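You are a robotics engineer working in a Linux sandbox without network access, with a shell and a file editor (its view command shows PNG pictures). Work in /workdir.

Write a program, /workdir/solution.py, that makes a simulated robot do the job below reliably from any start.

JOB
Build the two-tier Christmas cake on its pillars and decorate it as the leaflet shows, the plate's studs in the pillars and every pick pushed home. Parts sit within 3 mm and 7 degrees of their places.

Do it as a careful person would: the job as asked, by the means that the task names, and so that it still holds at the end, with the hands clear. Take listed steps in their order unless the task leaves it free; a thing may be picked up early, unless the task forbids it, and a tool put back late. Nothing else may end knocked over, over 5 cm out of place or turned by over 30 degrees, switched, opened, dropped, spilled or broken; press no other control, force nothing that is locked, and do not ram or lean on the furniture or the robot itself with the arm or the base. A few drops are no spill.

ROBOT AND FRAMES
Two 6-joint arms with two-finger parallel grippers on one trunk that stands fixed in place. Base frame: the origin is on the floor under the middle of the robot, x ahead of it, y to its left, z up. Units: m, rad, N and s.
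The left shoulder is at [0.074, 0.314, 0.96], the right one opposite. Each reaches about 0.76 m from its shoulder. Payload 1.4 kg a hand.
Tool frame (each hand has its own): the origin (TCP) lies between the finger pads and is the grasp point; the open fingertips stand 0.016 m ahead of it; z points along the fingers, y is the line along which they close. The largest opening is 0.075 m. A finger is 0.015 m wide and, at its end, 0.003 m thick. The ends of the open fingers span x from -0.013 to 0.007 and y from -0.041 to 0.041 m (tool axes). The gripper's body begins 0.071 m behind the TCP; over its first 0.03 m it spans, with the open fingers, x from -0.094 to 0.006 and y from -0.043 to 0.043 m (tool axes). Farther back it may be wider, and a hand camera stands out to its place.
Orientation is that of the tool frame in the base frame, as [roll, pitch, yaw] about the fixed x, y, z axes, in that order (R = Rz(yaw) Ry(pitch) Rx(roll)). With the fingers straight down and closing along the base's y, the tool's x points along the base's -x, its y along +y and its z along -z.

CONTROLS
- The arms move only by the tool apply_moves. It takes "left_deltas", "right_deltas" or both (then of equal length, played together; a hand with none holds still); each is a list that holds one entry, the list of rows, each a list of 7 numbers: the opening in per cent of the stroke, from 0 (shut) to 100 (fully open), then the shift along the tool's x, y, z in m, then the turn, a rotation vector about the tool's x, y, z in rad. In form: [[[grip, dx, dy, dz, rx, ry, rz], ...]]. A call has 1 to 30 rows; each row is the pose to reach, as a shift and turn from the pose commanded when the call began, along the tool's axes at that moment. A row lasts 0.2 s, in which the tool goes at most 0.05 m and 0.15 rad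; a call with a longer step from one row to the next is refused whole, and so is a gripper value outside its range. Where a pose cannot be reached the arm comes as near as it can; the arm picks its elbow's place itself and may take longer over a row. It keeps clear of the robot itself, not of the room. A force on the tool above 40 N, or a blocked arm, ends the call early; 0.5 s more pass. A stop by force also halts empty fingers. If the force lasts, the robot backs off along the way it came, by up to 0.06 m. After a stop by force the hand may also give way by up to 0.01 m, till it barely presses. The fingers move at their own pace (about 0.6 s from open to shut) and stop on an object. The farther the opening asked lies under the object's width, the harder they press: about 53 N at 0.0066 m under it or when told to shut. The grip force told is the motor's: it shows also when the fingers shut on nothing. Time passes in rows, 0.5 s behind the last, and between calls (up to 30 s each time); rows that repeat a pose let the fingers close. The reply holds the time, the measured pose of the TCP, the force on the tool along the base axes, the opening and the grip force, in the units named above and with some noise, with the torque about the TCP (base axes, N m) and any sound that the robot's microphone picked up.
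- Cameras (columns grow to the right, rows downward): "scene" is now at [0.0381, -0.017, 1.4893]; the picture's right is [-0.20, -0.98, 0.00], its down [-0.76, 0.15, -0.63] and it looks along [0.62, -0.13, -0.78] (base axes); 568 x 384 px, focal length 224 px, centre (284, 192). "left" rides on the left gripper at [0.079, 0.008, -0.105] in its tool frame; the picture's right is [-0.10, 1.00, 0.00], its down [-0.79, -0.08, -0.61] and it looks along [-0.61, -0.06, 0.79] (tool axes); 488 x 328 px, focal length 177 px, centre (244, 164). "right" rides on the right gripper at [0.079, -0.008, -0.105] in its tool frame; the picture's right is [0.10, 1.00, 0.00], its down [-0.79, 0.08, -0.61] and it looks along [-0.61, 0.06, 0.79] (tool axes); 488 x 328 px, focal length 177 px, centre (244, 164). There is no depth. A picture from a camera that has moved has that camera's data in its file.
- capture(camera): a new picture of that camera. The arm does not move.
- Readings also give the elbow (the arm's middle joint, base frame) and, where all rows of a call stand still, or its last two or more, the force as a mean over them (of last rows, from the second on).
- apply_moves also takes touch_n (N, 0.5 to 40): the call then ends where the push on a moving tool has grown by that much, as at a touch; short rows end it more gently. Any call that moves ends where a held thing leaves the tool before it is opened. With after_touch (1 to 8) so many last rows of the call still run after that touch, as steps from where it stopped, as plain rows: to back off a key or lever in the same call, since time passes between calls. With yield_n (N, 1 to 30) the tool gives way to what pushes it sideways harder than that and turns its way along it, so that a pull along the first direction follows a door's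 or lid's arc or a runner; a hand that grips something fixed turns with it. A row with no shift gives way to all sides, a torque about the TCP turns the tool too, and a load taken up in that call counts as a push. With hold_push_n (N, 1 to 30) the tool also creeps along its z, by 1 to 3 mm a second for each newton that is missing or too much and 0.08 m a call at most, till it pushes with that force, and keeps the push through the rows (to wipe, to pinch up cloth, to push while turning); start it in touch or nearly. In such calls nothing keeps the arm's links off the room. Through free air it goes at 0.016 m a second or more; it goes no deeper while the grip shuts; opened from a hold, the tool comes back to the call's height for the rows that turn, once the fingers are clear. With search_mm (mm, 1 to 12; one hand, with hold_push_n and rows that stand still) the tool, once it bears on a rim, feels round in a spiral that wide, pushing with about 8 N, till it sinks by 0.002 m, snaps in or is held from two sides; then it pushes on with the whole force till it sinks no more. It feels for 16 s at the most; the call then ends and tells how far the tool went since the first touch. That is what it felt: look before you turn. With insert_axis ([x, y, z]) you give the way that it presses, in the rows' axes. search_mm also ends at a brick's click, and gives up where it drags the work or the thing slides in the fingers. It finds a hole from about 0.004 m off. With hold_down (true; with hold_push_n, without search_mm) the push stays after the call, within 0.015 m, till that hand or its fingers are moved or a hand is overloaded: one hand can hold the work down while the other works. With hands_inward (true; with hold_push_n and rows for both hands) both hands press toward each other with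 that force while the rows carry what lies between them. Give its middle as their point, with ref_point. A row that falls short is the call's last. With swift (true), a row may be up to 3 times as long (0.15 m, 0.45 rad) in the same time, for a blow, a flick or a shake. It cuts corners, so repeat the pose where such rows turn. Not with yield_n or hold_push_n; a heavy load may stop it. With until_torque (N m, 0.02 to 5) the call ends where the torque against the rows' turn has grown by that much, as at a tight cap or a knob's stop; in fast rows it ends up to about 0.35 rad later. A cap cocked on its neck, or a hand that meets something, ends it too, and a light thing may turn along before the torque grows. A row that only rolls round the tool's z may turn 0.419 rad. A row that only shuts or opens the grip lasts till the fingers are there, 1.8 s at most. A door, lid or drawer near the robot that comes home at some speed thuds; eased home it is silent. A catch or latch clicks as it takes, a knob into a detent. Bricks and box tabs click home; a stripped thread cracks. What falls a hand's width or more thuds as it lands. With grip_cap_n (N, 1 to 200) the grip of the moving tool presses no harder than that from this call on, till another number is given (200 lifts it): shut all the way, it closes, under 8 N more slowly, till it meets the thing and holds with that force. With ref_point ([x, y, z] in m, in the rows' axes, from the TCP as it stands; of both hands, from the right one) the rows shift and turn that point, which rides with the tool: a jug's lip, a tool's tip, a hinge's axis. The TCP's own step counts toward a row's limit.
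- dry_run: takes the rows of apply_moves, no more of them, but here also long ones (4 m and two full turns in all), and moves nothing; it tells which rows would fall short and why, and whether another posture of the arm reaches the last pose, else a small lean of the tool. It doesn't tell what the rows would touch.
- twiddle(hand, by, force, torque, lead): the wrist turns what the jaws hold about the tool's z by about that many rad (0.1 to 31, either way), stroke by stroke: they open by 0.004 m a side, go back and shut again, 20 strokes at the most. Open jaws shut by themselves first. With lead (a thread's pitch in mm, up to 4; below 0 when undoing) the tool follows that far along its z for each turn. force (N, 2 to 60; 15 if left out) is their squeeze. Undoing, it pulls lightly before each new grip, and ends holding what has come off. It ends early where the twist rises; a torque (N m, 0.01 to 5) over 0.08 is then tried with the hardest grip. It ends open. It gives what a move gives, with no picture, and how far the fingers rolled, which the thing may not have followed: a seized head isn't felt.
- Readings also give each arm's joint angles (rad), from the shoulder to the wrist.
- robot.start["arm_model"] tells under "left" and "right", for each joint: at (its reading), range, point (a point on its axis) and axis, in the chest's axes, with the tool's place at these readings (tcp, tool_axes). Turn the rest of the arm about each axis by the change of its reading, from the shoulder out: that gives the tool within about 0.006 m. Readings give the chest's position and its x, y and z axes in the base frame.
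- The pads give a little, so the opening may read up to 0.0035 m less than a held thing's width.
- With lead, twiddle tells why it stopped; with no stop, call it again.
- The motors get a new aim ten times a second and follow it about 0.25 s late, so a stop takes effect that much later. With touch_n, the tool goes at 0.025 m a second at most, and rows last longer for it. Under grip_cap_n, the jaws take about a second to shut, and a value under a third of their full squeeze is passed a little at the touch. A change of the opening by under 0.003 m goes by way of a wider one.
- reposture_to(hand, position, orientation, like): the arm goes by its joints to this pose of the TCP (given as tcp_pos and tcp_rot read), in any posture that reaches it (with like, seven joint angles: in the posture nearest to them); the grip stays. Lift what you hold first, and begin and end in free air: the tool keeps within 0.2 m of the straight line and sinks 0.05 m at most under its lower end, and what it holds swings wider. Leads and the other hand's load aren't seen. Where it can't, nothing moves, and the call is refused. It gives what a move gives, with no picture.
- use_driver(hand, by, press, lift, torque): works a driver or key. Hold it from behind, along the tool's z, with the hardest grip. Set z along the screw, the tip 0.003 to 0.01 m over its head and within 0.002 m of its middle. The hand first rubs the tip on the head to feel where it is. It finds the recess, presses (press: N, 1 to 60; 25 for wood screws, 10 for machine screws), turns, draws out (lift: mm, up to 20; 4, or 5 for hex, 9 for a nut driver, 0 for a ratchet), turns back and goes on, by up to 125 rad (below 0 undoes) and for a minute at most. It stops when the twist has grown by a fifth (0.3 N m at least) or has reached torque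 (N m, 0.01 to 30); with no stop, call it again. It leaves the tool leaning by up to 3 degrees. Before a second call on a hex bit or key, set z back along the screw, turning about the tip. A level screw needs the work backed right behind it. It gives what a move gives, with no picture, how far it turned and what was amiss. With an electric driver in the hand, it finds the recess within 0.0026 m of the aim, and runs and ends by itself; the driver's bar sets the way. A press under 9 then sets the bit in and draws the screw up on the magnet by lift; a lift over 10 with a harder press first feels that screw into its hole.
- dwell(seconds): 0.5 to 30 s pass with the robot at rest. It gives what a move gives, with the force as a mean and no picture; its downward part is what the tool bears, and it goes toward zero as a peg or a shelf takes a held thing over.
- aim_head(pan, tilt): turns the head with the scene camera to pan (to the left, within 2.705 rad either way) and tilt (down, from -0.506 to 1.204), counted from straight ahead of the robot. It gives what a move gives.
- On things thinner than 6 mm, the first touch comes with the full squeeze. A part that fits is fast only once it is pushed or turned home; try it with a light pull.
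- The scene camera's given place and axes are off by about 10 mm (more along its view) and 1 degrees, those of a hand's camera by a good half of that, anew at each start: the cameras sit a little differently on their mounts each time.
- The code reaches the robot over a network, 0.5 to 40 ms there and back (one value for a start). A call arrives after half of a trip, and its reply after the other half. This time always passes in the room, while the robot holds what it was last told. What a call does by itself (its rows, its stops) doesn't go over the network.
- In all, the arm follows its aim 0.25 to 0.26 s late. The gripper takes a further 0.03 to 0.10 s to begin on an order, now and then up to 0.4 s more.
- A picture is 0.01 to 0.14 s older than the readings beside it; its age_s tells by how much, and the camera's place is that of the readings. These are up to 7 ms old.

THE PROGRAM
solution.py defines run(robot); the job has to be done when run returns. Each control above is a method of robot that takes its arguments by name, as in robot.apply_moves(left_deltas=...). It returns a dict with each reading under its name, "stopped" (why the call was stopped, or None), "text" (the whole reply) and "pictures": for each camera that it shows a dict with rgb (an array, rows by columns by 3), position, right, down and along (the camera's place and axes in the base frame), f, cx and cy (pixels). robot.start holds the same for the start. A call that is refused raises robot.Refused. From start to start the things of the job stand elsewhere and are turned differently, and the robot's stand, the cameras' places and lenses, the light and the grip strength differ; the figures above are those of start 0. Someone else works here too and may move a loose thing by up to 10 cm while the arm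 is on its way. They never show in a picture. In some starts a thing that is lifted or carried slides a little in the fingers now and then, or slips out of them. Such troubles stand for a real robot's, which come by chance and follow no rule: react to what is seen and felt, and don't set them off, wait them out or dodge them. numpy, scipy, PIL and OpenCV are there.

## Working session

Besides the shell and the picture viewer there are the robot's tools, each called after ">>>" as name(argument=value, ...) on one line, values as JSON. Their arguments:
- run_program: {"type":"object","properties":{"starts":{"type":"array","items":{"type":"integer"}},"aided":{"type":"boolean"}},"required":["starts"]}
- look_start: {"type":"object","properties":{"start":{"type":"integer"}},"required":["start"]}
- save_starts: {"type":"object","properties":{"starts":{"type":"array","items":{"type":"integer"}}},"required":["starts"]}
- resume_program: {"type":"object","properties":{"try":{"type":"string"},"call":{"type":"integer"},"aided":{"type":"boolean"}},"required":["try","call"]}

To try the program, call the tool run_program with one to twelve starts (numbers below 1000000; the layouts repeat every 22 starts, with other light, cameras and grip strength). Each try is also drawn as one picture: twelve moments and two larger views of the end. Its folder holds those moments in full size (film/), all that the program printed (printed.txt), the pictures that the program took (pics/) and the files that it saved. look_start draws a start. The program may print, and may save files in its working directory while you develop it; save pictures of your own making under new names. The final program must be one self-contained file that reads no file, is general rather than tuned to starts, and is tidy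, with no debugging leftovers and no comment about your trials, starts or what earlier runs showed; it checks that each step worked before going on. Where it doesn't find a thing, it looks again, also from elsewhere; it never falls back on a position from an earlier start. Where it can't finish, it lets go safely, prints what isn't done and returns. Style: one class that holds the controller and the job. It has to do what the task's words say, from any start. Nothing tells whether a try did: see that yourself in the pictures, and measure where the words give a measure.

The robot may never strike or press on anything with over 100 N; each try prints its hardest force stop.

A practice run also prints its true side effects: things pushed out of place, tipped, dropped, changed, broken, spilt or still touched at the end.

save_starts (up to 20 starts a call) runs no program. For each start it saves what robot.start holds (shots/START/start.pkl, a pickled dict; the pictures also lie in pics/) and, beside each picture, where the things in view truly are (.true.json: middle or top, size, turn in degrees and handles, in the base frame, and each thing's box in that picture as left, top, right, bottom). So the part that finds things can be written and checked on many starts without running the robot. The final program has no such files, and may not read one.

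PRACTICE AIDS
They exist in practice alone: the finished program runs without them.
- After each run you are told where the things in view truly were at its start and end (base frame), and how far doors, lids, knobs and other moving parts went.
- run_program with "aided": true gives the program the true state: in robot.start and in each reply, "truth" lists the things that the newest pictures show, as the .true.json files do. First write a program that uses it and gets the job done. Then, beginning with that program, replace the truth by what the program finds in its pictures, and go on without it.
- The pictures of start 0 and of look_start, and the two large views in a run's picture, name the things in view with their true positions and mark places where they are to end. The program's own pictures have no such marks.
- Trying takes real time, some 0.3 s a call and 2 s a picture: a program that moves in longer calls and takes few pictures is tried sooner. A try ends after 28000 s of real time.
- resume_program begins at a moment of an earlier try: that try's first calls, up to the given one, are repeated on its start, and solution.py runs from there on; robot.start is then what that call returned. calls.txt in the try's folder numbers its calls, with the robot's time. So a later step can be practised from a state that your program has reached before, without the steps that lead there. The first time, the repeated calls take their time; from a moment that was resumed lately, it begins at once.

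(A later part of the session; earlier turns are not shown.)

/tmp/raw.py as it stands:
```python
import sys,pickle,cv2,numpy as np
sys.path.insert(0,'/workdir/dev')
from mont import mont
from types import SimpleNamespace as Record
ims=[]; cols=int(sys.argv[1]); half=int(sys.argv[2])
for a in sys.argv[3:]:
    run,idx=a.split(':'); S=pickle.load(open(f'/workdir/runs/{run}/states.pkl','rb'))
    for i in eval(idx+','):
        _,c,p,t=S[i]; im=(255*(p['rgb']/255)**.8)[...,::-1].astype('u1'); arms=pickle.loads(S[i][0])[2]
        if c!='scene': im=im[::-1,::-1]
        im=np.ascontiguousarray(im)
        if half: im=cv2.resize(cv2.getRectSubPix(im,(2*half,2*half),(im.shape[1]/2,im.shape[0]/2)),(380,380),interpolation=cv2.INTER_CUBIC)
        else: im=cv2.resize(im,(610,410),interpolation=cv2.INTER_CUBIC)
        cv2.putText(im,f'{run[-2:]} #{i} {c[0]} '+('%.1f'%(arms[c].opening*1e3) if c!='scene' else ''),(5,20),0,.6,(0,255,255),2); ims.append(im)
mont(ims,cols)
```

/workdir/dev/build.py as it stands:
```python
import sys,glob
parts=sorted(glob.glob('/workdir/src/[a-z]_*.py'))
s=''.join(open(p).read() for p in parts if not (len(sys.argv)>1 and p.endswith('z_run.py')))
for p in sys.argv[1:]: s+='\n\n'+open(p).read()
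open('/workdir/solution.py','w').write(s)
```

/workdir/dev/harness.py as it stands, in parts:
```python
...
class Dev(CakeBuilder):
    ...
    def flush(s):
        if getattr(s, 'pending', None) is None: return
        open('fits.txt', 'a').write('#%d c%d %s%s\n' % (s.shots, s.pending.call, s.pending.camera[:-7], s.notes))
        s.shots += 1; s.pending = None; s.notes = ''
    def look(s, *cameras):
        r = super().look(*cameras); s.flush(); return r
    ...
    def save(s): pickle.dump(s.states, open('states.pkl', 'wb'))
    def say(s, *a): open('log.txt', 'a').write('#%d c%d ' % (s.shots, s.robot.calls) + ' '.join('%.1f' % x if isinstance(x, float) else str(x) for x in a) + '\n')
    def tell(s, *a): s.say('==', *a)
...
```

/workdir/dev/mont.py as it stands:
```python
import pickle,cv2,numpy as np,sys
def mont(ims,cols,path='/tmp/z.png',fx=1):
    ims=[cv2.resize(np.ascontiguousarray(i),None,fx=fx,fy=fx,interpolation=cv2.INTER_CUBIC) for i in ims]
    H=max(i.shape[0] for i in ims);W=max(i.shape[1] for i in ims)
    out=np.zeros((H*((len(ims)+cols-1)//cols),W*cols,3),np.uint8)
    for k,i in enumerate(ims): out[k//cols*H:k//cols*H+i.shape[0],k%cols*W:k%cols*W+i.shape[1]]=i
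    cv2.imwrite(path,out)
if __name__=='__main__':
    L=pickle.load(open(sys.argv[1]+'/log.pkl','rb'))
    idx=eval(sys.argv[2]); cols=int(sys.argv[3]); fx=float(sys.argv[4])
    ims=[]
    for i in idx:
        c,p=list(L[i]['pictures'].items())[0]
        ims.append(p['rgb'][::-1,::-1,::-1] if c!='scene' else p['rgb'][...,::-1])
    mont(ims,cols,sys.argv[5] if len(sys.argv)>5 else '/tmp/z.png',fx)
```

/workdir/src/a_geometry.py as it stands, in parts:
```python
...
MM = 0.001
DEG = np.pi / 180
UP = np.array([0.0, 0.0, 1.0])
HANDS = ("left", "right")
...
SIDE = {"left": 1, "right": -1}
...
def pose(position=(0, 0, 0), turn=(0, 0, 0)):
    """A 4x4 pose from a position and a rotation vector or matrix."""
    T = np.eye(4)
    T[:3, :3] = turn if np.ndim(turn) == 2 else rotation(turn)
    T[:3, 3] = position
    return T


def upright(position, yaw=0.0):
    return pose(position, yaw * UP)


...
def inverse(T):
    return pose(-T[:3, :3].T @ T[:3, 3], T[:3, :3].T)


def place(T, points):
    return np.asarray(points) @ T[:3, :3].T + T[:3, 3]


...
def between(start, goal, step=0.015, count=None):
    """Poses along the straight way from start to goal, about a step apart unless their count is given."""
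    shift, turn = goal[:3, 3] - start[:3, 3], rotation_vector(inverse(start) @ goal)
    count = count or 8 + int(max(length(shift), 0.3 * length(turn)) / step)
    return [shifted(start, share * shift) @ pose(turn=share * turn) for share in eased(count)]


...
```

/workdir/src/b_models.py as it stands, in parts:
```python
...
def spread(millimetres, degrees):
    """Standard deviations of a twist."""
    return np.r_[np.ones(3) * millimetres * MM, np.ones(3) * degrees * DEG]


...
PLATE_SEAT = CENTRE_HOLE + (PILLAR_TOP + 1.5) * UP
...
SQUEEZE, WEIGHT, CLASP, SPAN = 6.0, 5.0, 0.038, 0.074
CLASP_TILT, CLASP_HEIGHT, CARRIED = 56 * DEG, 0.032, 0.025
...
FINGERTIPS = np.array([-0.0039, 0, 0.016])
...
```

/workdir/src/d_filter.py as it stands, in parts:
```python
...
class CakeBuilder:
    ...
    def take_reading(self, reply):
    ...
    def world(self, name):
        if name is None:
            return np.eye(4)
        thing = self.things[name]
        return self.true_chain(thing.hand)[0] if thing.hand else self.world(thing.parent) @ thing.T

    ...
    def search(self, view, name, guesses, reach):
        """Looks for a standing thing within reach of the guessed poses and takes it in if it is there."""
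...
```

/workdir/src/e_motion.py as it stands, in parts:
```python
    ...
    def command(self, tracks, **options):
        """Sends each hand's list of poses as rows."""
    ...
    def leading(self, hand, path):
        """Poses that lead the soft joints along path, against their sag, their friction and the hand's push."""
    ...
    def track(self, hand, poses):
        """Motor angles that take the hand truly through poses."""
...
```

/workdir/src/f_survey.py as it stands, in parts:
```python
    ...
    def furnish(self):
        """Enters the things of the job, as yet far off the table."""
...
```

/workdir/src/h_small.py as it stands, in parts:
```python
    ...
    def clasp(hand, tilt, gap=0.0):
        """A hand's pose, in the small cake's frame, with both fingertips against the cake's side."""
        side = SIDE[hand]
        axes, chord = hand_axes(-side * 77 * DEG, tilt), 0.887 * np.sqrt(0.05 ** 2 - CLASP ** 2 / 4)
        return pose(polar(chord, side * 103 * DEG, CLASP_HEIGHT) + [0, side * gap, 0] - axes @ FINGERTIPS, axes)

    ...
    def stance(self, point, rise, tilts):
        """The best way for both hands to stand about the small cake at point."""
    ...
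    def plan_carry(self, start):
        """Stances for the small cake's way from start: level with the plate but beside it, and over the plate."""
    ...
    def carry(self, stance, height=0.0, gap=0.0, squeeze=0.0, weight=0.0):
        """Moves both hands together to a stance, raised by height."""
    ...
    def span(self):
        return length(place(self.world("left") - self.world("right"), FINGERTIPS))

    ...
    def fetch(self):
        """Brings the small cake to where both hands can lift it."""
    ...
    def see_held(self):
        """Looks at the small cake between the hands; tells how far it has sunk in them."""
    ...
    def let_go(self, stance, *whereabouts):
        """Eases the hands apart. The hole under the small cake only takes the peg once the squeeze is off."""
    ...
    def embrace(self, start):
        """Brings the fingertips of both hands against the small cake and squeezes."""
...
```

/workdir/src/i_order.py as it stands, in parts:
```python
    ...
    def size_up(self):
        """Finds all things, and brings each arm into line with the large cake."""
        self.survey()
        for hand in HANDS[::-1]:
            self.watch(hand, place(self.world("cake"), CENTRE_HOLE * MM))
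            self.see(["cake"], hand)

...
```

>>> run_program(starts=[4,9,11,12,14,15,17,18,21,1,5,13], aided=true)

```text
start 4: the program ran to its end; ended at 141 s after 51 calls; force stops 0; side effects: none; picture: runs/044_start4/film.png
truly, at the start (base frame, m): large fruit cake middle [0.539, -0.044, 0.783], turned -70.0 degrees; cake pillar middle [0.604, 0.307, 0.817], turned -87.0 degrees; holly pick middle [0.458, 0.295, 0.773], turned -87.0 degrees; cake pillar middle [0.607, 0.247, 0.817], turned -87.0 degrees; holly pick middle [0.46, 0.237, 0.773], turned -47.0 degrees; cake pillar middle [0.61, 0.187, 0.817], turned -87.0 degrees; holly pick middle [0.461, 0.178, 0.773], turned -7.0 degrees; sugar fir tree middle [0.524, 0.273, 0.792], turned -87.0 degrees; separator plate middle [0.541, -0.447, 0.763], turned -102.0 degrees; small fruit cake middle [0.679, -0.271, 0.77], turned -102.0 degrees; snowflake topper middle [0.527, 0.203, 0.789], turned -87.0 degrees; pillar block middle [0.537, 0.243, 0.758], turned -87.0 degrees
truly, at the end (base frame, m): large fruit cake middle [0.539, -0.043, 0.783], turned -70.0 degrees; cake pillar middle [0.604, 0.307, 0.817], turned -87.0 degrees; holly pick middle [0.458, 0.295, 0.773], turned -87.0 degrees; cake pillar middle [0.607, 0.247, 0.817], turned -87.0 degrees; holly pick middle [0.46, 0.237, 0.773], turned -47.0 degrees; cake pillar middle [0.61, 0.187, 0.817], turned -87.0 degrees; holly pick middle [0.461, 0.178, 0.773], turned -7.0 degrees; sugar fir tree middle [0.524, 0.273, 0.792], turned -87.0 degrees; separator plate middle [0.541, -0.447, 0.763], turned -102.0 degrees; small fruit cake middle [0.496, -0.18, 0.777], turned 36.0 degrees; snowflake topper middle [0.527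, 0.203, 0.789], turned -87.0 degrees; pillar block middle [0.537, 0.243, 0.758], turned -87.0 degrees; two-tier fruitcake leaflet middle [0.887, 0.04, 0.873], turned -85.0 degrees

start 9: the program ran to its end; ended at 124 s after 45 calls; force stops 0; side effects: tc upper on the floor; tc upper broken; picture: runs/044_start9/film.png
truly, at the start (base frame, m): large fruit cake middle [0.575, -0.053, 0.783], turned -89.0 degrees; cake pillar middle [0.643, 0.268, 0.817], turned -102.0 degrees; holly pick middle [0.498, 0.294, 0.773], turned -102.0 degrees; cake pillar middle [0.63, 0.209, 0.817], turned -102.0 degrees; holly pick middle [0.485, 0.237, 0.773], turned -62.0 degrees; cake pillar middle [0.618, 0.15, 0.817], turned -102.0 degrees; holly pick middle [0.471, 0.18, 0.773], turned -22.0 degrees; sugar fir tree middle [0.556, 0.256, 0.792], turned -102.0 degrees; separator plate middle [0.531, -0.439, 0.763], turned -121.0 degrees; small fruit cake middle [0.664, -0.27, 0.77], turned -79.0 degrees; snowflake topper middle [0.542, 0.187, 0.789], turned -102.0 degrees
truly, at the end (base frame, m): large fruit cake middle [0.575, -0.053, 0.783], turned -89.0 degrees; cake pillar middle [0.643, 0.268, 0.817], turned -102.0 degrees; holly pick middle [0.498, 0.294, 0.773], turned -102.0 degrees; cake pillar middle [0.63, 0.209, 0.817], turned -102.0 degrees; holly pick middle [0.485, 0.237, 0.773], turned -62.0 degrees; cake pillar middle [0.618, 0.15, 0.817], turned -102.0 degrees; holly pick middle [0.471, 0.18, 0.773], turned -22.0 degrees; sugar fir tree middle [0.556, 0.256, 0.792], turned -102.0 degrees; separator plate middle [0.531, -0.439, 0.763], turned -121.0 degrees; snowflake topper middle [0.542, 0.187, 0.789], turned -102.0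 degrees; pillar block middle [0.562, 0.224, 0.758], turned -102.0 degrees; two-tier fruitcake leaflet middle [0.865, -0.169, 0.873], turned -94.0 degrees

start 11: the program ran to its end; ended at 143 s after 55 calls; force stops 0; side effects: tc upper broken; picture: runs/044_start11/film.png
truly, at the start (base frame, m): large fruit cake middle [0.543, -0.044, 0.783], turned -97.0 degrees; cake pillar middle [0.574, 0.332, 0.817], turned -62.0 degrees; holly pick middle [0.446, 0.259, 0.773], turned -62.0 degrees; cake pillar middle [0.602, 0.279, 0.817], turned -62.0 degrees; holly pick middle [0.473, 0.207, 0.773], turned -22.0 degrees; cake pillar middle [0.63, 0.226, 0.817], turned -62.0 degrees; holly pick middle [0.499, 0.154, 0.773], turned 18.0 degrees; sugar fir tree middle [0.515, 0.267, 0.792], turned -62.0 degrees; separator plate middle [0.525, -0.454, 0.763], turned -108.0 degrees; small fruit cake middle [0.674, -0.285, 0.77], turned -89.0 degrees; snowflake topper middle [0.548, 0.205, 0.789], turned -62.0 degrees; pillar block middle [0.54, 0.246, 0.758], turned -62.0 degrees
truly, at the end (base frame, m): large fruit cake middle [0.543, -0.044, 0.783], turned -97.0 degrees; cake pillar middle [0.574, 0.332, 0.817], turned -62.0 degrees; holly pick middle [0.446, 0.259, 0.773], turned -62.0 degrees; cake pillar middle [0.602, 0.279, 0.817], turned -62.0 degrees; holly pick middle [0.473, 0.207, 0.773], turned -22.0 degrees; cake pillar middle [0.63, 0.226, 0.817], turned -62.0 degrees; holly pick middle [0.499, 0.154, 0.773], turned 18.0 degrees; sugar fir tree middle [0.515, 0.267, 0.792], turned -62.0 degrees; separator plate middle [0.525, -0.454, 0.763], turned -108.0 degrees; small fruit cake middle [0.436, -0.236, 0.783], turned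 -163.0 degrees; snowflake topper middle [0.548, 0.205, 0.789], turned -62.0 degrees

start 12: the program ran to its end; ended at 105 s after 39 calls; force stops 0; side effects: none; picture: runs/044_start12/film.png
truly, at the start (base frame, m): large fruit cake middle [0.618, -0.038, 0.783], turned -98.0 degrees; cake pillar middle [0.646, 0.291, 0.817], turned -106.0 degrees; holly pick middle [0.503, 0.328, 0.773], turned -106.0 degrees; cake pillar middle [0.629, 0.234, 0.817], turned -106.0 degrees; holly pick middle [0.487, 0.272, 0.773], turned -66.0 degrees; cake pillar middle [0.612, 0.176, 0.817], turned -106.0 degrees; holly pick middle [0.468, 0.216, 0.773], turned -26.0 degrees; sugar fir tree middle [0.559, 0.285, 0.792], turned -106.0 degrees; separator plate middle [0.519, -0.444, 0.763], turned -92.0 degrees; small fruit cake middle [0.603, -0.243, 0.77], turned -87.0 degrees; snowflake topper middle [0.539, 0.218, 0.789], turned -106.0 degrees
truly, at the end (base frame, m): large fruit cake middle [0.618, -0.038, 0.783], turned -98.0 degrees; cake pillar middle [0.646, 0.291, 0.817], turned -106.0 degrees; holly pick middle [0.503, 0.328, 0.773], turned -106.0 degrees; cake pillar middle [0.629, 0.234, 0.817], turned -106.0 degrees; holly pick middle [0.487, 0.272, 0.773], turned -66.0 degrees; cake pillar middle [0.612, 0.176, 0.817], turned -106.0 degrees; holly pick middle [0.468, 0.216, 0.773], turned -26.0 degrees; sugar fir tree middle [0.559, 0.285, 0.792], turned -106.0 degrees; separator plate middle [0.519, -0.444, 0.763], turned -92.0 degrees; small fruit cake middle [0.463, -0.245, 0.77], turned -67.0 degrees; snowflake topper middle [0.539, 0.218, 0.789], turned -106.0 degrees

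start 14: the program ran to its end; ended at 116 s after 41 calls; force stops 0; side effects: none; picture: runs/044_start14/film.png
truly, at the start (base frame, m): large fruit cake middle [0.541, -0.016, 0.783], turned -95.0 degrees; cake pillar middle [0.629, 0.292, 0.817], turned -116.0 degrees; holly pick middle [0.495, 0.352, 0.773], turned -116.0 degrees; cake pillar middle [0.603, 0.238, 0.817], turned -116.0 degrees; holly pick middle [0.469, 0.3, 0.773], turned -76.0 degrees; cake pillar middle [0.577, 0.185, 0.817], turned -116.0 degrees; holly pick middle [0.442, 0.248, 0.773], turned -36.0 degrees; sugar fir tree middle [0.543, 0.301, 0.792], turned -116.0 degrees; separator plate middle [0.526, -0.436, 0.763], turned -103.0 degrees; small fruit cake middle [0.476, -0.247, 0.77], turned -121.0 degrees; snowflake topper middle [0.512, 0.238, 0.789], turned -116.0 degrees; pillar block middle [0.54, 0.269, 0.758], turned -116.0 degrees
truly, at the end (base frame, m): large fruit cake middle [0.541, -0.016, 0.783], turned -95.0 degrees; cake pillar middle [0.629, 0.292, 0.817], turned -116.0 degrees; cake pillar middle [0.603, 0.238, 0.817], turned -116.0 degrees; holly pick middle [0.469, 0.3, 0.773], turned -76.0 degrees; cake pillar middle [0.577, 0.185, 0.817], turned -116.0 degrees; holly pick middle [0.442, 0.248, 0.773], turned -36.0 degrees; sugar fir tree middle [0.543, 0.301, 0.792], turned -116.0 degrees; separator plate middle [0.526, -0.436, 0.763], turned -103.0 degrees; small fruit cake middle [0.404, -0.217, 0.77], turned -111.0 degrees; snowflake topper middle [0.512, 0.238, 0.789], turned -116.0 degrees

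start 15: the program ran to its end; ended at 132 s after 46 calls; force stops 0; side effects: tc upper broken; picture: runs/044_start15/film.png
truly, at the start (base frame, m): large fruit cake middle [0.55, -0.026, 0.783], turned -102.0 degrees; cake pillar middle [0.616, 0.293, 0.817], turned -89.0 degrees; holly pick middle [0.469, 0.284, 0.773], turned -89.0 degrees; cake pillar middle [0.617, 0.233, 0.817], turned -89.0 degrees; holly pick middle [0.47, 0.226, 0.773], turned -49.0 degrees; cake pillar middle [0.619, 0.173, 0.817], turned -89.0 degrees; holly pick middle [0.469, 0.167, 0.773], turned -9.0 degrees; sugar fir tree middle [0.535, 0.261, 0.792], turned -89.0 degrees; separator plate middle [0.528, -0.431, 0.763], turned -91.0 degrees; small fruit cake middle [0.693, -0.277, 0.77], turned -116.0 degrees; snowflake topper middle [0.536, 0.191, 0.789], turned -89.0 degrees; pillar block middle [0.547, 0.231, 0.758], turned -89.0 degrees
truly, at the end (base frame, m): large fruit cake middle [0.55, -0.026, 0.783], turned -102.0 degrees; cake pillar middle [0.616, 0.293, 0.817], turned -89.0 degrees; holly pick middle [0.469, 0.284, 0.773], turned -89.0 degrees; cake pillar middle [0.617, 0.233, 0.817], turned -89.0 degrees; holly pick middle [0.47, 0.226, 0.773], turned -49.0 degrees; cake pillar middle [0.619, 0.173, 0.817], turned -89.0 degrees; holly pick middle [0.469, 0.167, 0.773], turned -9.0 degrees; sugar fir tree middle [0.535, 0.261, 0.792], turned -89.0 degrees; separator plate middle [0.528, -0.431, 0.763], turned -91.0 degrees; small fruit cake middle [0.462, -0.176, 0.77], turned -98.0 degrees; snowflake topper middle [0.536, 0.191, 0.789], turned -89.0 degrees; pillar block middle [0.547, 0.231, 0.758], turned -89.0 degrees; two-tier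 fruitcake leaflet middle [0.909, 0.041, 0.873], turned -88.0 degrees

start 17: the program ran to its end; ended at 120 s after 45 calls; force stops 0; side effects: none; picture: runs/044_start17/film.png
truly, at the start (base frame, m): large fruit cake middle [0.596, -0.071, 0.783], turned -83.0 degrees; cake pillar middle [0.622, 0.253, 0.817], turned -92.0 degrees; holly pick middle [0.474, 0.254, 0.773], turned -92.0 degrees; cake pillar middle [0.619, 0.193, 0.817], turned -92.0 degrees; holly pick middle [0.471, 0.196, 0.773], turned -52.0 degrees; cake pillar middle [0.617, 0.133, 0.817], turned -92.0 degrees; holly pick middle [0.467, 0.137, 0.773], turned -12.0 degrees; sugar fir tree middle [0.538, 0.226, 0.792], turned -92.0 degrees; separator plate middle [0.542, -0.444, 0.763], turned -88.0 degrees; small fruit cake middle [0.647, -0.292, 0.77], turned -81.0 degrees; snowflake topper middle [0.536, 0.156, 0.789], turned -92.0 degrees
truly, at the end (base frame, m): large fruit cake middle [0.596, -0.071, 0.783], turned -83.0 degrees; cake pillar middle [0.622, 0.253, 0.817], turned -92.0 degrees; holly pick middle [0.474, 0.254, 0.773], turned -92.0 degrees; cake pillar middle [0.619, 0.193, 0.817], turned -92.0 degrees; holly pick middle [0.471, 0.196, 0.773], turned -52.0 degrees; cake pillar middle [0.617, 0.133, 0.817], turned -92.0 degrees; holly pick middle [0.467, 0.137, 0.773], turned -12.0 degrees; sugar fir tree middle [0.538, 0.226, 0.792], turned -92.0 degrees; separator plate middle [0.542, -0.444, 0.763], turned -88.0 degrees; small fruit cake middle [0.742, -0.203, 0.786], turned -128.0 degrees; snowflake topper middle [0.536, 0.156, 0.789], turned -92.0 degrees; pillar block middle [0.549, 0.196, 0.758], turned -92.0 degrees; two-tier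 fruitcake leaflet middle [0.898, 0.07, 0.873], turned -98.0 degrees

start 18: the program ran to its end; ended at 123 s after 43 calls; force stops 0; side effects: none; picture: runs/044_start18/film.png
truly, at the start (base frame, m): large fruit cake middle [0.594, -0.033, 0.783], turned -99.0 degrees; cake pillar middle [0.597, 0.286, 0.817], turned -108.0 degrees; holly pick middle [0.456, 0.328, 0.773], turned -108.0 degrees; cake pillar middle [0.578, 0.229, 0.817], turned -108.0 degrees; holly pick middle [0.437, 0.273, 0.773], turned -68.0 degrees; cake pillar middle [0.559, 0.172, 0.817], turned -108.0 degrees; holly pick middle [0.417, 0.217, 0.773], turned -28.0 degrees; sugar fir tree middle [0.51, 0.284, 0.792], turned -108.0 degrees; separator plate middle [0.528, -0.443, 0.763], turned -76.0 degrees; small fruit cake middle [0.65, -0.253, 0.77], turned -93.0 degrees; snowflake topper middle [0.488, 0.217, 0.789], turned -108.0 degrees; pillar block middle [0.512, 0.251, 0.758], turned -108.0 degrees
truly, at the end (base frame, m): large fruit cake middle [0.594, -0.033, 0.783], turned -99.0 degrees; cake pillar middle [0.597, 0.286, 0.817], turned -108.0 degrees; holly pick middle [0.456, 0.328, 0.773], turned -108.0 degrees; cake pillar middle [0.578, 0.229, 0.817], turned -108.0 degrees; holly pick middle [0.437, 0.273, 0.773], turned -68.0 degrees; cake pillar middle [0.559, 0.172, 0.817], turned -108.0 degrees; holly pick middle [0.417, 0.217, 0.773], turned -28.0 degrees; sugar fir tree middle [0.51, 0.284, 0.792], turned -108.0 degrees; separator plate middle [0.528, -0.443, 0.763], turned -76.0 degrees; small fruit cake middle [0.473, -0.258, 0.77], turned -89.0 degrees; snowflake topper middle [0.488, 0.217, 0.789], turned -108.0 degrees

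start 21: the program ran to its end; ended at 116 s after 39 calls; force stops 0; side effects: none; picture: runs/044_start21/film.png
truly, at the start (base frame, m): large fruit cake middle [0.601, -0.055, 0.783], turned -80.0 degrees; cake pillar middle [0.609, 0.261, 0.817], turned -112.0 degrees; holly pick middle [0.471, 0.312, 0.773], turned -112.0 degrees; cake pillar middle [0.586, 0.205, 0.817], turned -112.0 degrees; holly pick middle [0.449, 0.258, 0.773], turned -72.0 degrees; cake pillar middle [0.564, 0.15, 0.817], turned -112.0 degrees; holly pick middle [0.425, 0.204, 0.773], turned -32.0 degrees; sugar fir tree middle [0.522, 0.264, 0.792], turned -112.0 degrees; separator plate middle [0.531, -0.418, 0.763], turned -88.0 degrees; small fruit cake middle [0.687, -0.287, 0.77], turned -73.0 degrees; snowflake topper middle [0.495, 0.199, 0.789], turned -112.0 degrees; pillar block middle [0.522, 0.232, 0.758], turned -112.0 degrees
truly, at the end (base frame, m): large fruit cake middle [0.601, -0.055, 0.783], turned -80.0 degrees; cake pillar middle [0.609, 0.261, 0.817], turned -112.0 degrees; holly pick middle [0.471, 0.312, 0.773], turned -112.0 degrees; cake pillar middle [0.586, 0.205, 0.817], turned -112.0 degrees; cake pillar middle [0.564, 0.15, 0.817], turned -112.0 degrees; sugar fir tree middle [0.522, 0.264, 0.792], turned -112.0 degrees; separator plate middle [0.531, -0.418, 0.763], turned -88.0 degrees; small fruit cake middle [0.46, -0.243, 0.77], turned -64.0 degrees; snowflake topper middle [0.495, 0.199, 0.789], turned -112.0 degrees

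start 1: the program ran to its end; ended at 126 s after 44 calls; force stops 0; side effects: none; picture: runs/044_start1/film.png
truly, at the start (base frame, m): large fruit cake middle [0.556, -0.041, 0.783], turned -65.0 degrees; cake pillar middle [0.571, 0.332, 0.817], turned -77.0 degrees; holly pick middle [0.429, 0.293, 0.773], turned -77.0 degrees; cake pillar middle [0.585, 0.273, 0.817], turned -77.0 degrees; holly pick middle [0.442, 0.236, 0.773], turned -37.0 degrees; cake pillar middle [0.598, 0.215, 0.817], turned -77.0 degrees; holly pick middle [0.454, 0.178, 0.773], turned 3.0 degrees; sugar fir tree middle [0.498, 0.284, 0.792], turned -77.0 degrees; separator plate middle [0.472, -0.405, 0.763], turned -70.0 degrees; small fruit cake middle [0.633, -0.276, 0.77], turned -95.0 degrees; snowflake topper middle [0.514, 0.216, 0.789], turned -77.0 degrees; pillar block middle [0.517, 0.257, 0.758], turned -77.0 degrees
truly, at the end (base frame, m): large fruit cake middle [0.556, -0.041, 0.783], turned -65.0 degrees; cake pillar middle [0.571, 0.332, 0.817], turned -77.0 degrees; holly pick middle [0.429, 0.293, 0.773], turned -77.0 degrees; cake pillar middle [0.585, 0.273, 0.817], turned -77.0 degrees; holly pick middle [0.442, 0.236, 0.773], turned -37.0 degrees; cake pillar middle [0.598, 0.215, 0.817], turned -77.0 degrees; holly pick middle [0.454, 0.178, 0.773], turned 3.0 degrees; sugar fir tree middle [0.498, 0.284, 0.792], turned -77.0 degrees; separator plate middle [0.472, -0.405, 0.763], turned -70.0 degrees; small fruit cake middle [0.463, -0.171, 0.776], turned -84.0 degrees; snowflake topper middle [0.514, 0.216, 0.789], turned -77.0 degrees

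start 5: the program ran to its end; ended at 137 s after 49 calls; force stops 0; side effects: tc upper broken; picture: runs/044_start5/film.png
truly, at the start (base frame, m): large fruit cake middle [0.564, -0.054, 0.783], turned -108.0 degrees; cake pillar middle [0.577, 0.324, 0.817], turned -85.0 degrees; holly pick middle [0.431, 0.306, 0.773], turned -85.0 degrees; cake pillar middle [0.582, 0.264, 0.817], turned -85.0 degrees; holly pick middle [0.435, 0.248, 0.773], turned -45.0 degrees; cake pillar middle [0.587, 0.204, 0.817], turned -85.0 degrees; holly pick middle [0.438, 0.189, 0.773], turned -5.0 degrees; sugar fir tree middle [0.498, 0.287, 0.792], turned -85.0 degrees; separator plate middle [0.463, -0.41, 0.763], turned -98.0 degrees; small fruit cake middle [0.627, -0.3, 0.77], turned -74.0 degrees; snowflake topper middle [0.504, 0.217, 0.789], turned -85.0 degrees; pillar block middle [0.512, 0.258, 0.758], turned -85.0 degrees
truly, at the end (base frame, m): large fruit cake middle [0.564, -0.054, 0.783], turned -108.0 degrees; cake pillar middle [0.577, 0.324, 0.817], turned -85.0 degrees; holly pick middle [0.431, 0.306, 0.773], turned -85.0 degrees; cake pillar middle [0.582, 0.264, 0.817], turned -85.0 degrees; holly pick middle [0.435, 0.248, 0.773], turned -45.0 degrees; cake pillar middle [0.587, 0.204, 0.817], turned -85.0 degrees; holly pick middle [0.438, 0.189, 0.773], turned -5.0 degrees; sugar fir tree middle [0.498, 0.287, 0.792], turned -85.0 degrees; separator plate middle [0.463, -0.41, 0.763], turned -98.0 degrees; small fruit cake middle [0.368, -0.207, 0.784], turned 1.0 degrees; snowflake topper middle [0.504, 0.217, 0.789], turned -85.0 degrees; two-tier fruitcake leaflet middle [0.872, -0.15, 0.873], turned -76.0 degrees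; pillar block middle [0.512, 0.258, 0.758], turned -85.0 degrees

start 13: the program ran to its end; ended at 106 s after 37 calls; force stops 0; side effects: none; picture: runs/044_start13/film.png
truly, at the start (base frame, m): large fruit cake middle [0.627, 0.015, 0.783], turned -112.0 degrees; holly pick middle [0.431, 0.344, 0.773], turned -90.0 degrees; cake pillar middle [0.578, 0.288, 0.817], turned -90.0 degrees; holly pick middle [0.431, 0.286, 0.773], turned -50.0 degrees; cake pillar middle [0.578, 0.228, 0.817], turned -90.0 degrees; holly pick middle [0.429, 0.227, 0.773], turned -10.0 degrees; sugar fir tree middle [0.496, 0.319, 0.792], turned -90.0 degrees; separator plate middle [0.476, -0.385, 0.763], turned -55.0 degrees; small fruit cake middle [0.661, -0.222, 0.77], turned -98.0 degrees; snowflake topper middle [0.496, 0.249, 0.789], turned -90.0 degrees; pillar block middle [0.508, 0.289, 0.758], turned -90.0 degrees
truly, at the end (base frame, m): large fruit cake middle [0.627, 0.015, 0.783], turned -112.0 degrees; cake pillar middle [0.578, 0.348, 0.817], turned -90.0 degrees; cake pillar middle [0.578, 0.288, 0.817], turned -90.0 degrees; cake pillar middle [0.578, 0.228, 0.817], turned -90.0 degrees; holly pick middle [0.429, 0.227, 0.773], turned -10.0 degrees; sugar fir tree middle [0.496, 0.319, 0.792], turned -90.0 degrees; separator plate middle [0.456, -0.467, 0.763], turned -39.0 degrees; small fruit cake middle [0.4, -0.246, 0.77], turned -72.0 degrees; snowflake topper middle [0.496, 0.249, 0.789], turned -90.0 degrees
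```

```bash
cd /workdir; cat > /tmp/cs.py <<'EOF'
import sys,re,glob
for f in sorted(glob.glob(f'/workdir/runs/{sys.argv[1]}*/log.txt'),key=lambda f:int(f.split('start')[-1].split('/')[0])):
    o=f.split('start')[-1].split('/')[0]+': '
    for l in open(f):
        l=l.replace('array(','')
        m=re.search(r'PARAMS (.*)',l)
        if m: o+='['+m[1]+'] '
        m=re.search(r' carry .*?\] \S+ (\S+) span (\S+) \(.*?\), \[(\S+), (\S+), (\S+)\]\) \(.*?\), \[(\S+), (\S+), (\S+)\]\)',l)
        if m and float(m[1])>0: o+=f' s{float(m[2]):.0f} F{float(m[4]):.0f}/{-float(m[7]):.0f}'
        m=re.search(r'held .*?\] .*?\] \[(\S+) (\S+) (\S+) (\S+) (\S+) \S+ span (\S+)(?:.*?tilt (\d+))?',l)
        if m: o+=f' h{-float(m[3]):.0f} {m[7]}° |'
        if 'SOUND' in l: o+=' THUD'
        if 'GAVE' in l: o+=' X'
    print(o)
EOF
python3 /tmp/cs.py 044; python3 /tmp/raw.py 3 0 044_start11:11,12,15 044_start17:11,12 044_start18:11
```

```text
1: [50 9]  s64 F11/9 s62 F6/8 h38 8° | THUD s34 F2/0 X
4: [38 9]  s69 F12/12 s69 F5/9 h35 3° | s69 F11/10 h43 10° | THUD s30 F0/0 X
5: [60 12]  s57 F19/14 s54 F8/10 h40 10° | s55 F13/11 h42 5° | THUD s15 F3/2 X
9: [38 9]  s69 F11/10 s67 F4/7 h36 2° | s71 F11/8 h44 25° | THUD s29 F1/-0 X
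11: [38 12]  s64 F15/14 s63 F6/10 h36 3° | s63 F11/11 h43 22° | s60 F10/11 h44 24° | s64 F12/10 h48 28° | s63 F14/10 h48 26° | THUD s25 F0/1 X
12: [60 6]  s67 F8/7 s65 F3/7 h44 14° | s43 F0/-2 X
13: [72 7.5]  s54 F9/7 s51 F5/6 h48 6° | X
14: [60 6]  s65 F9/7 s64 F5/6 h41 10° | s37 F1/0 X
15: [60 9]  s59 F11/8 s57 F4/7 h43 9° | s58 F8/8 h45 11° | THUD s17 F1/1 X
17: [60 9]  s60 F11/8 s58 F6/8 h38 9° | s59 F10/8 h43 11° | s20 F1/1 X
18: [72 6]  s56 F10/5 s48 F2/7 h60 0° | s27 F0/1 X
21: [72 9]  s51 F11/10 s50 F6/9 h41 12° | X
```

View /tmp/z.png

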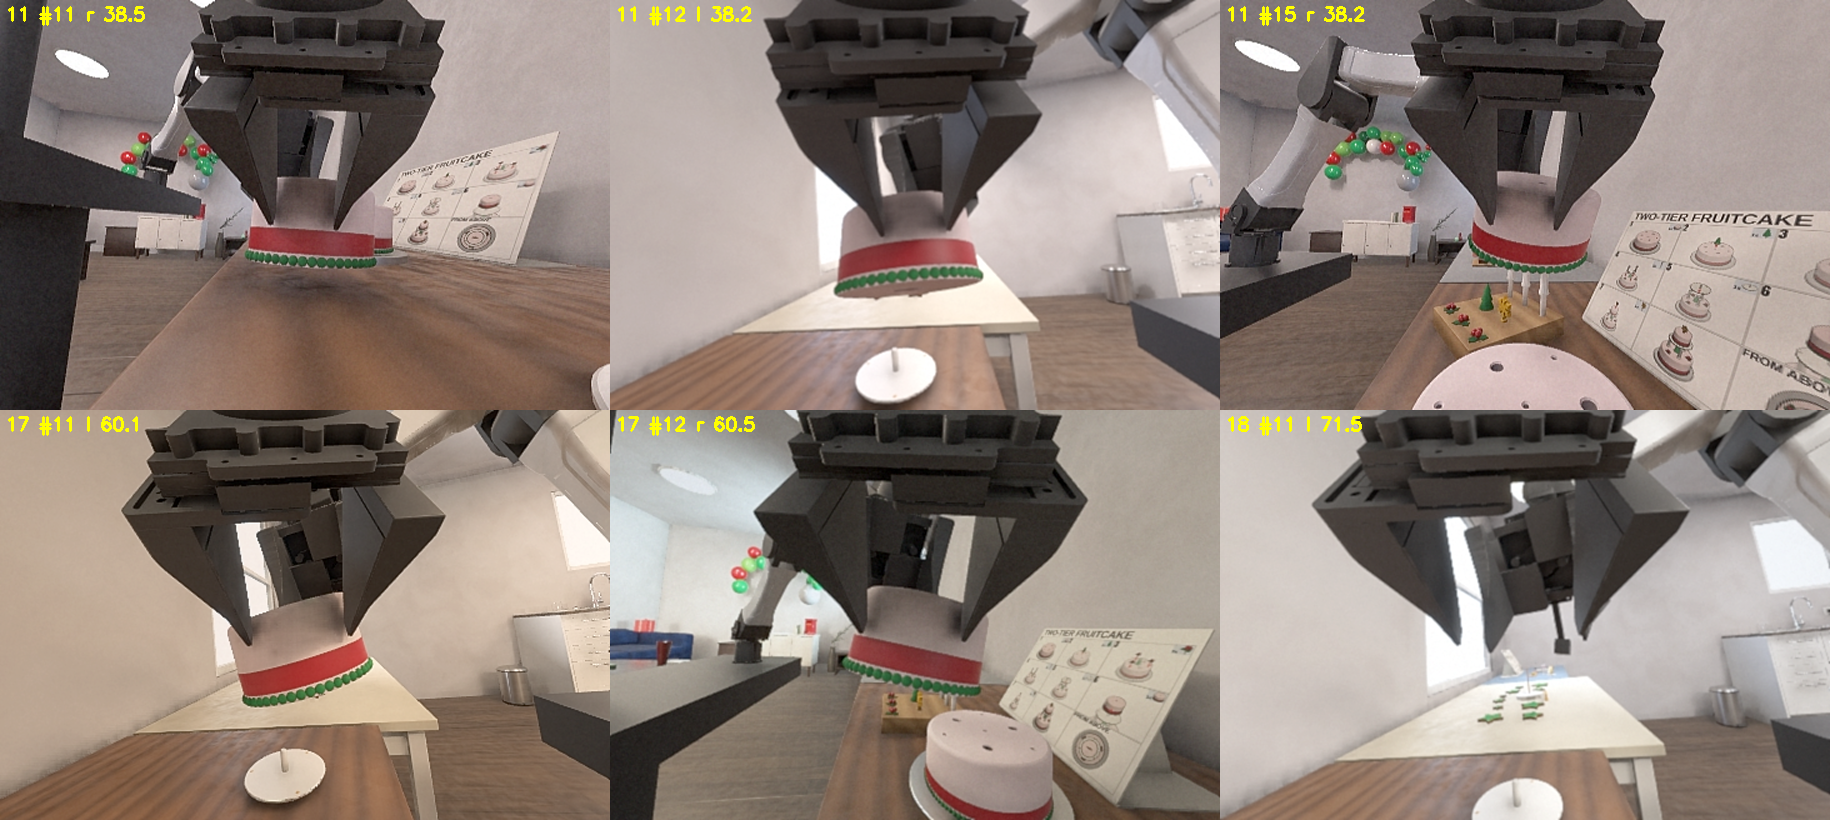

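```bash
cd /workdir; cat > /tmp/e2.py <<'EOF'
# opening, squeeze, mode(step length m per row; rows per call)
PARAMS={(539,-44):(38,6,.004,30),(575,-53):(38,6,.004,5),(543,-44):(38,7.5,.004,30),(618,-38):(20,6,.004,30),(541,-16):(20,6,.004,5),(550,-26):(20,7.5,.004,30),(596,-71):(38,4.5,.004,30),(594,-33):(28,6,.002,30),(601,-55):(38,6,.002,30),(556,-41):(10,6,.004,30),(564,-54):(28,7.5,.004,5),(627,15):(28,6,.004,30)}
def probe(b,tag):
    t=[t for t in b.robot.truth if t['name']=='small fruit cake']
    L,R=[place(b.world(h),FINGERTIPS) for h in HANDS]; mid=(L+R)/2
    s='%s span %.1f dz %.1f dx %.1f F %s %s'%(tag,b.span()*1e3,(L-R)[2]*1e3,(L-R)[0]*1e3,np.array(b.reading['left_force']),np.array(b.reading['right_force']))
    if t: s+=' rel %s tilt %s yaw %s'%((np.array(t[0]['centre'])-mid)*1e3,t[0]['tilt'],t[0]['yaw'])
    b.say('P',mid*1e3,s)
def slow(b,stance,height,step,chunk):
    T = upright(stance.point + height * UP, stance.yaw)
    goals = {hand: T @ b.clasp(hand, stance.tilt, 0) for hand in HANDS}
    count = max(len(between(b.world(hand), goal, step)) for hand, goal in goals.items())
    rows, tips = {}, pose(FINGERTIPS)
    for hand, goal in goals.items():
        b.arms[hand].push = T[:3, :3] @ [0, -SIDE[hand] * SQUEEZE, WEIGHT / 2]
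        way = between(b.world(hand) @ tips, goal @ tips, count=count)
        rows[hand] = b.leading(hand,b.track(hand, [s @ inverse(tips) for s in way]))
    for k in range(0,count+3,chunk):
        b.command({h:r[k:k+chunk] for h,r in rows.items()}); probe(b,'')
def run(robot):
    global CLASP,SQUEEZE
    b = Dev(robot)
    c=[t for t in robot.start['truth'] if t['name']=='large fruit cake'][0]['centre']
    CLASP,SQUEEZE,step,chunk=PARAMS[min(PARAMS,key=lambda k:np.hypot(k[0]-c[0]*1e3,k[1]-c[1]*1e3))]; b.tell('PARAMS',CLASP,SQUEEZE,step*1e3,chunk); CLASP*=MM
    try:
        b.furnish(); b.size_up()
        start=b.fetch(); T=b.things['plate'].T
        b.things['plate'].T=b.world('cake')@pose(PLATE_SEAT*MM); high,end=b.plan_carry(start); b.things['plate'].T=T
        b.tell('high', high.point * 1e3, high.tilt / DEG, high.yaw / DEG, high.cost, 'end', end.tilt / DEG, end.yaw / DEG, end.cost)
        b.embrace(start); probe(b,'embraced')
        for i,st in enumerate((start,high,end,high,start)):
            slow(b,st,CARRIED,step,chunk); sunk=b.see_held(); probe(b,'seen')
            if i==0:
                b.take_reading(b.robot.dwell(seconds=15)); probe(b,'dwelt')
        b.carry(start,max(sunk,0),0,SQUEEZE)
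        b.let_go(start, None, pose(start.point), spread((15, 15, 0.2), 0.05))
        b.look(*HANDS)
    except Trouble as e:
        b.tell('GAVE UP', e, b.reading['time'])
    finally:
        b.flush(); b.save()
EOF
python3 dev/build.py dev/harness.py /tmp/e2.py
```

```text
(no output)
```

>>> run_program(starts=[4,9,11,12,14,15,17,18], aided=true)

```text
start 4: the program ran to its end; ended at 159 s after 48 calls; force stops 0; side effects: none; picture: runs/045_start4/film.png
truly, at the start (base frame, m): large fruit cake middle [0.539, -0.044, 0.783], turned -70.0 degrees; cake pillar middle [0.604, 0.307, 0.817], turned -87.0 degrees; holly pick middle [0.458, 0.295, 0.773], turned -87.0 degrees; cake pillar middle [0.607, 0.247, 0.817], turned -87.0 degrees; holly pick middle [0.46, 0.237, 0.773], turned -47.0 degrees; cake pillar middle [0.61, 0.187, 0.817], turned -87.0 degrees; holly pick middle [0.461, 0.178, 0.773], turned -7.0 degrees; sugar fir tree middle [0.524, 0.273, 0.792], turned -87.0 degrees; separator plate middle [0.541, -0.447, 0.763], turned -102.0 degrees; small fruit cake middle [0.679, -0.271, 0.77], turned -102.0 degrees; snowflake topper middle [0.527, 0.203, 0.789], turned -87.0 degrees; pillar block middle [0.537, 0.243, 0.758], turned -87.0 degrees
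truly, at the end (base frame, m): large fruit cake middle [0.539, -0.044, 0.783], turned -70.0 degrees; cake pillar middle [0.604, 0.307, 0.817], turned -87.0 degrees; holly pick middle [0.458, 0.295, 0.773], turned -87.0 degrees; cake pillar middle [0.607, 0.247, 0.817], turned -87.0 degrees; holly pick middle [0.46, 0.237, 0.773], turned -47.0 degrees; cake pillar middle [0.61, 0.187, 0.817], turned -87.0 degrees; holly pick middle [0.461, 0.178, 0.773], turned -7.0 degrees; sugar fir tree middle [0.524, 0.273, 0.792], turned -87.0 degrees; separator plate middle [0.541, -0.447, 0.763], turned -102.0 degrees; small fruit cake middle [0.375, -0.289, 0.77], turned -72.0 degrees; snowflake topper middle [0.527, 0.203, 0.789], turned -87.0 degrees

start 9: the program ran to its end; ended at 210 s after 101 calls; force stops 0; side effects: none; picture: runs/045_start9/film.png
truly, at the start (base frame, m): large fruit cake middle [0.575, -0.053, 0.783], turned -89.0 degrees; cake pillar middle [0.643, 0.268, 0.817], turned -102.0 degrees; holly pick middle [0.498, 0.294, 0.773], turned -102.0 degrees; cake pillar middle [0.63, 0.209, 0.817], turned -102.0 degrees; holly pick middle [0.485, 0.237, 0.773], turned -62.0 degrees; cake pillar middle [0.618, 0.15, 0.817], turned -102.0 degrees; holly pick middle [0.471, 0.18, 0.773], turned -22.0 degrees; sugar fir tree middle [0.556, 0.256, 0.792], turned -102.0 degrees; separator plate middle [0.531, -0.439, 0.763], turned -121.0 degrees; small fruit cake middle [0.664, -0.27, 0.77], turned -79.0 degrees; snowflake topper middle [0.542, 0.187, 0.789], turned -102.0 degrees
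truly, at the end (base frame, m): large fruit cake middle [0.575, -0.053, 0.783], turned -89.0 degrees; cake pillar middle [0.643, 0.268, 0.817], turned -102.0 degrees; cake pillar middle [0.63, 0.209, 0.817], turned -102.0 degrees; cake pillar middle [0.618, 0.15, 0.817], turned -102.0 degrees; separator plate middle [0.531, -0.439, 0.763], turned -121.0 degrees; small fruit cake middle [0.453, -0.166, 0.77], turned 16.0 degrees; two-tier fruitcake leaflet middle [0.865, -0.169, 0.873], turned -94.0 degrees; pillar block middle [0.562, 0.224, 0.758], turned -102.0 degrees

start 11: the program ran to its end; ended at 147 s after 44 calls; force stops 0; side effects: none; picture: runs/045_start11/film.png
truly, at the start (base frame, m): large fruit cake middle [0.543, -0.044, 0.783], turned -97.0 degrees; cake pillar middle [0.574, 0.332, 0.817], turned -62.0 degrees; holly pick middle [0.446, 0.259, 0.773], turned -62.0 degrees; cake pillar middle [0.602, 0.279, 0.817], turned -62.0 degrees; holly pick middle [0.473, 0.207, 0.773], turned -22.0 degrees; cake pillar middle [0.63, 0.226, 0.817], turned -62.0 degrees; holly pick middle [0.499, 0.154, 0.773], turned 18.0 degrees; sugar fir tree middle [0.515, 0.267, 0.792], turned -62.0 degrees; separator plate middle [0.525, -0.454, 0.763], turned -108.0 degrees; small fruit cake middle [0.674, -0.285, 0.77], turned -89.0 degrees; snowflake topper middle [0.548, 0.205, 0.789], turned -62.0 degrees; pillar block middle [0.54, 0.246, 0.758], turned -62.0 degrees
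truly, at the end (base frame, m): large fruit cake middle [0.59, 0.014, 0.783], turned -97.0 degrees; cake pillar middle [0.574, 0.332, 0.817], turned -62.0 degrees; holly pick middle [0.446, 0.259, 0.773], turned -62.0 degrees; cake pillar middle [0.602, 0.279, 0.817], turned -62.0 degrees; holly pick middle [0.473, 0.207, 0.773], turned -22.0 degrees; cake pillar middle [0.63, 0.226, 0.817], turned -62.0 degrees; holly pick middle [0.499, 0.154, 0.773], turned 18.0 degrees; sugar fir tree middle [0.515, 0.267, 0.792], turned -62.0 degrees; separator plate middle [0.525, -0.454, 0.763], turned -108.0 degrees; small fruit cake middle [0.44, -0.236, 0.77], turned -82.0 degrees; snowflake topper middle [0.548, 0.205, 0.789], turned -62.0 degrees

start 12: the program ran to its end; ended at 150 s after 48 calls; force stops 0; side effects: tc upper on the floor; picture: runs/045_start12/film.png
truly, at the start (base frame, m): large fruit cake middle [0.618, -0.038, 0.783], turned -98.0 degrees; cake pillar middle [0.646, 0.291, 0.817], turned -106.0 degrees; holly pick middle [0.503, 0.328, 0.773], turned -106.0 degrees; cake pillar middle [0.629, 0.234, 0.817], turned -106.0 degrees; holly pick middle [0.487, 0.272, 0.773], turned -66.0 degrees; cake pillar middle [0.612, 0.176, 0.817], turned -106.0 degrees; holly pick middle [0.468, 0.216, 0.773], turned -26.0 degrees; sugar fir tree middle [0.559, 0.285, 0.792], turned -106.0 degrees; separator plate middle [0.519, -0.444, 0.763], turned -92.0 degrees; small fruit cake middle [0.603, -0.243, 0.77], turned -87.0 degrees; snowflake topper middle [0.539, 0.218, 0.789], turned -106.0 degrees
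truly, at the end (base frame, m): large fruit cake middle [0.618, -0.038, 0.783], turned -98.0 degrees; cake pillar middle [0.646, 0.291, 0.817], turned -106.0 degrees; holly pick middle [0.503, 0.328, 0.773], turned -106.0 degrees; cake pillar middle [0.629, 0.234, 0.817], turned -106.0 degrees; holly pick middle [0.487, 0.272, 0.773], turned -66.0 degrees; cake pillar middle [0.612, 0.176, 0.817], turned -106.0 degrees; holly pick middle [0.468, 0.216, 0.773], turned -26.0 degrees; sugar fir tree middle [0.559, 0.285, 0.792], turned -106.0 degrees; separator plate middle [0.519, -0.444, 0.763], turned -92.0 degrees; snowflake topper middle [0.539, 0.218, 0.789], turned -106.0 degrees; two-tier fruitcake leaflet middle [0.904, -0.027, 0.873], turned -99.0 degrees; pillar block middle [0.562, 0.253, 0.758], turned -106.0 degrees

start 14: the program ran to its end; ended at 223 s after 109 calls; force stops 0; side effects: none; picture: runs/045_start14/film.png
truly, at the start (base frame, m): large fruit cake middle [0.541, -0.016, 0.783], turned -95.0 degrees; cake pillar middle [0.629, 0.292, 0.817], turned -116.0 degrees; holly pick middle [0.495, 0.352, 0.773], turned -116.0 degrees; cake pillar middle [0.603, 0.238, 0.817], turned -116.0 degrees; holly pick middle [0.469, 0.3, 0.773], turned -76.0 degrees; cake pillar middle [0.577, 0.185, 0.817], turned -116.0 degrees; holly pick middle [0.442, 0.248, 0.773], turned -36.0 degrees; sugar fir tree middle [0.543, 0.301, 0.792], turned -116.0 degrees; separator plate middle [0.526, -0.436, 0.763], turned -103.0 degrees; small fruit cake middle [0.476, -0.247, 0.77], turned -121.0 degrees; snowflake topper middle [0.512, 0.238, 0.789], turned -116.0 degrees; pillar block middle [0.54, 0.269, 0.758], turned -116.0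 degrees
truly, at the end (base frame, m): large fruit cake middle [0.541, -0.016, 0.783], turned -95.0 degrees; cake pillar middle [0.629, 0.292, 0.817], turned -116.0 degrees; holly pick middle [0.495, 0.352, 0.773], turned -116.0 degrees; cake pillar middle [0.603, 0.238, 0.817], turned -116.0 degrees; cake pillar middle [0.577, 0.185, 0.817], turned -116.0 degrees; sugar fir tree middle [0.543, 0.301, 0.792], turned -116.0 degrees; separator plate middle [0.473, -0.474, 0.763], turned -97.0 degrees; small fruit cake middle [0.439, -0.229, 0.77], turned -114.0 degrees; two-tier fruitcake leaflet middle [0.813, -0.007, 0.873], turned -94.0 degrees; pillar block middle [0.54, 0.269, 0.758], turned -116.0 degrees

start 15: the program ran to its end; ended at 152 s after 45 calls; force stops 0; side effects: tc upper is still touched; picture: runs/045_start15/film.png
truly, at the start (base frame, m): large fruit cake middle [0.55, -0.026, 0.783], turned -102.0 degrees; cake pillar middle [0.616, 0.293, 0.817], turned -89.0 degrees; holly pick middle [0.469, 0.284, 0.773], turned -89.0 degrees; cake pillar middle [0.617, 0.233, 0.817], turned -89.0 degrees; holly pick middle [0.47, 0.226, 0.773], turned -49.0 degrees; cake pillar middle [0.619, 0.173, 0.817], turned -89.0 degrees; holly pick middle [0.469, 0.167, 0.773], turned -9.0 degrees; sugar fir tree middle [0.535, 0.261, 0.792], turned -89.0 degrees; separator plate middle [0.528, -0.431, 0.763], turned -91.0 degrees; small fruit cake middle [0.693, -0.277, 0.77], turned -116.0 degrees; snowflake topper middle [0.536, 0.191, 0.789], turned -89.0 degrees; pillar block middle [0.547, 0.231, 0.758], turned -89.0 degrees
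truly, at the end (base frame, m): large fruit cake middle [0.55, -0.026, 0.783], turned -102.0 degrees; cake pillar middle [0.616, 0.293, 0.817], turned -89.0 degrees; holly pick middle [0.469, 0.284, 0.773], turned -89.0 degrees; cake pillar middle [0.617, 0.233, 0.817], turned -89.0 degrees; holly pick middle [0.47, 0.226, 0.773], turned -49.0 degrees; holly pick middle [0.469, 0.167, 0.773], turned -9.0 degrees; separator plate middle [0.528, -0.431, 0.763], turned -91.0 degrees; small fruit cake middle [0.437, -0.227, 0.964], turned -120.0 degrees

start 17: the program ran to its end; ended at 193 s after 63 calls; force stops 0; side effects: none; picture: runs/045_start17/film.png
truly, at the start (base frame, m): large fruit cake middle [0.596, -0.071, 0.783], turned -83.0 degrees; cake pillar middle [0.622, 0.253, 0.817], turned -92.0 degrees; holly pick middle [0.474, 0.254, 0.773], turned -92.0 degrees; cake pillar middle [0.619, 0.193, 0.817], turned -92.0 degrees; holly pick middle [0.471, 0.196, 0.773], turned -52.0 degrees; cake pillar middle [0.617, 0.133, 0.817], turned -92.0 degrees; holly pick middle [0.467, 0.137, 0.773], turned -12.0 degrees; sugar fir tree middle [0.538, 0.226, 0.792], turned -92.0 degrees; separator plate middle [0.542, -0.444, 0.763], turned -88.0 degrees; small fruit cake middle [0.647, -0.292, 0.77], turned -81.0 degrees; snowflake topper middle [0.536, 0.156, 0.789], turned -92.0 degrees
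truly, at the end (base frame, m): large fruit cake middle [0.596, -0.071, 0.783], turned -83.0 degrees; cake pillar middle [0.622, 0.253, 0.817], turned -92.0 degrees; cake pillar middle [0.619, 0.193, 0.817], turned -92.0 degrees; cake pillar middle [0.617, 0.133, 0.817], turned -92.0 degrees; separator plate middle [0.542, -0.444, 0.763], turned -88.0 degrees; small fruit cake middle [0.484, -0.238, 0.77], turned -88.0 degrees; pillar block middle [0.549, 0.196, 0.758], turned -92.0 degrees

start 18: the program ran to its end; ended at 163 s after 47 calls; force stops 0; side effects: none; picture: runs/045_start18/film.png
truly, at the start (base frame, m): large fruit cake middle [0.594, -0.033, 0.783], turned -99.0 degrees; cake pillar middle [0.597, 0.286, 0.817], turned -108.0 degrees; holly pick middle [0.456, 0.328, 0.773], turned -108.0 degrees; cake pillar middle [0.578, 0.229, 0.817], turned -108.0 degrees; holly pick middle [0.437, 0.273, 0.773], turned -68.0 degrees; cake pillar middle [0.559, 0.172, 0.817], turned -108.0 degrees; holly pick middle [0.417, 0.217, 0.773], turned -28.0 degrees; sugar fir tree middle [0.51, 0.284, 0.792], turned -108.0 degrees; separator plate middle [0.528, -0.443, 0.763], turned -76.0 degrees; small fruit cake middle [0.65, -0.253, 0.77], turned -93.0 degrees; snowflake topper middle [0.488, 0.217, 0.789], turned -108.0 degrees; pillar block middle [0.512, 0.251, 0.758], turned -108.0 degrees
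truly, at the end (base frame, m): large fruit cake middle [0.594, -0.033, 0.783], turned -99.0 degrees; cake pillar middle [0.597, 0.286, 0.817], turned -108.0 degrees; holly pick middle [0.456, 0.328, 0.773], turned -108.0 degrees; cake pillar middle [0.578, 0.229, 0.817], turned -108.0 degrees; holly pick middle [0.437, 0.273, 0.773], turned -68.0 degrees; cake pillar middle [0.559, 0.172, 0.817], turned -108.0 degrees; holly pick middle [0.417, 0.217, 0.773], turned -28.0 degrees; sugar fir tree middle [0.51, 0.284, 0.792], turned -108.0 degrees; separator plate middle [0.528, -0.443, 0.763], turned -76.0 degrees; small fruit cake middle [0.469, -0.246, 0.77], turned -46.0 degrees; snowflake topper middle [0.488, 0.217, 0.789], turned -108.0 degrees
```

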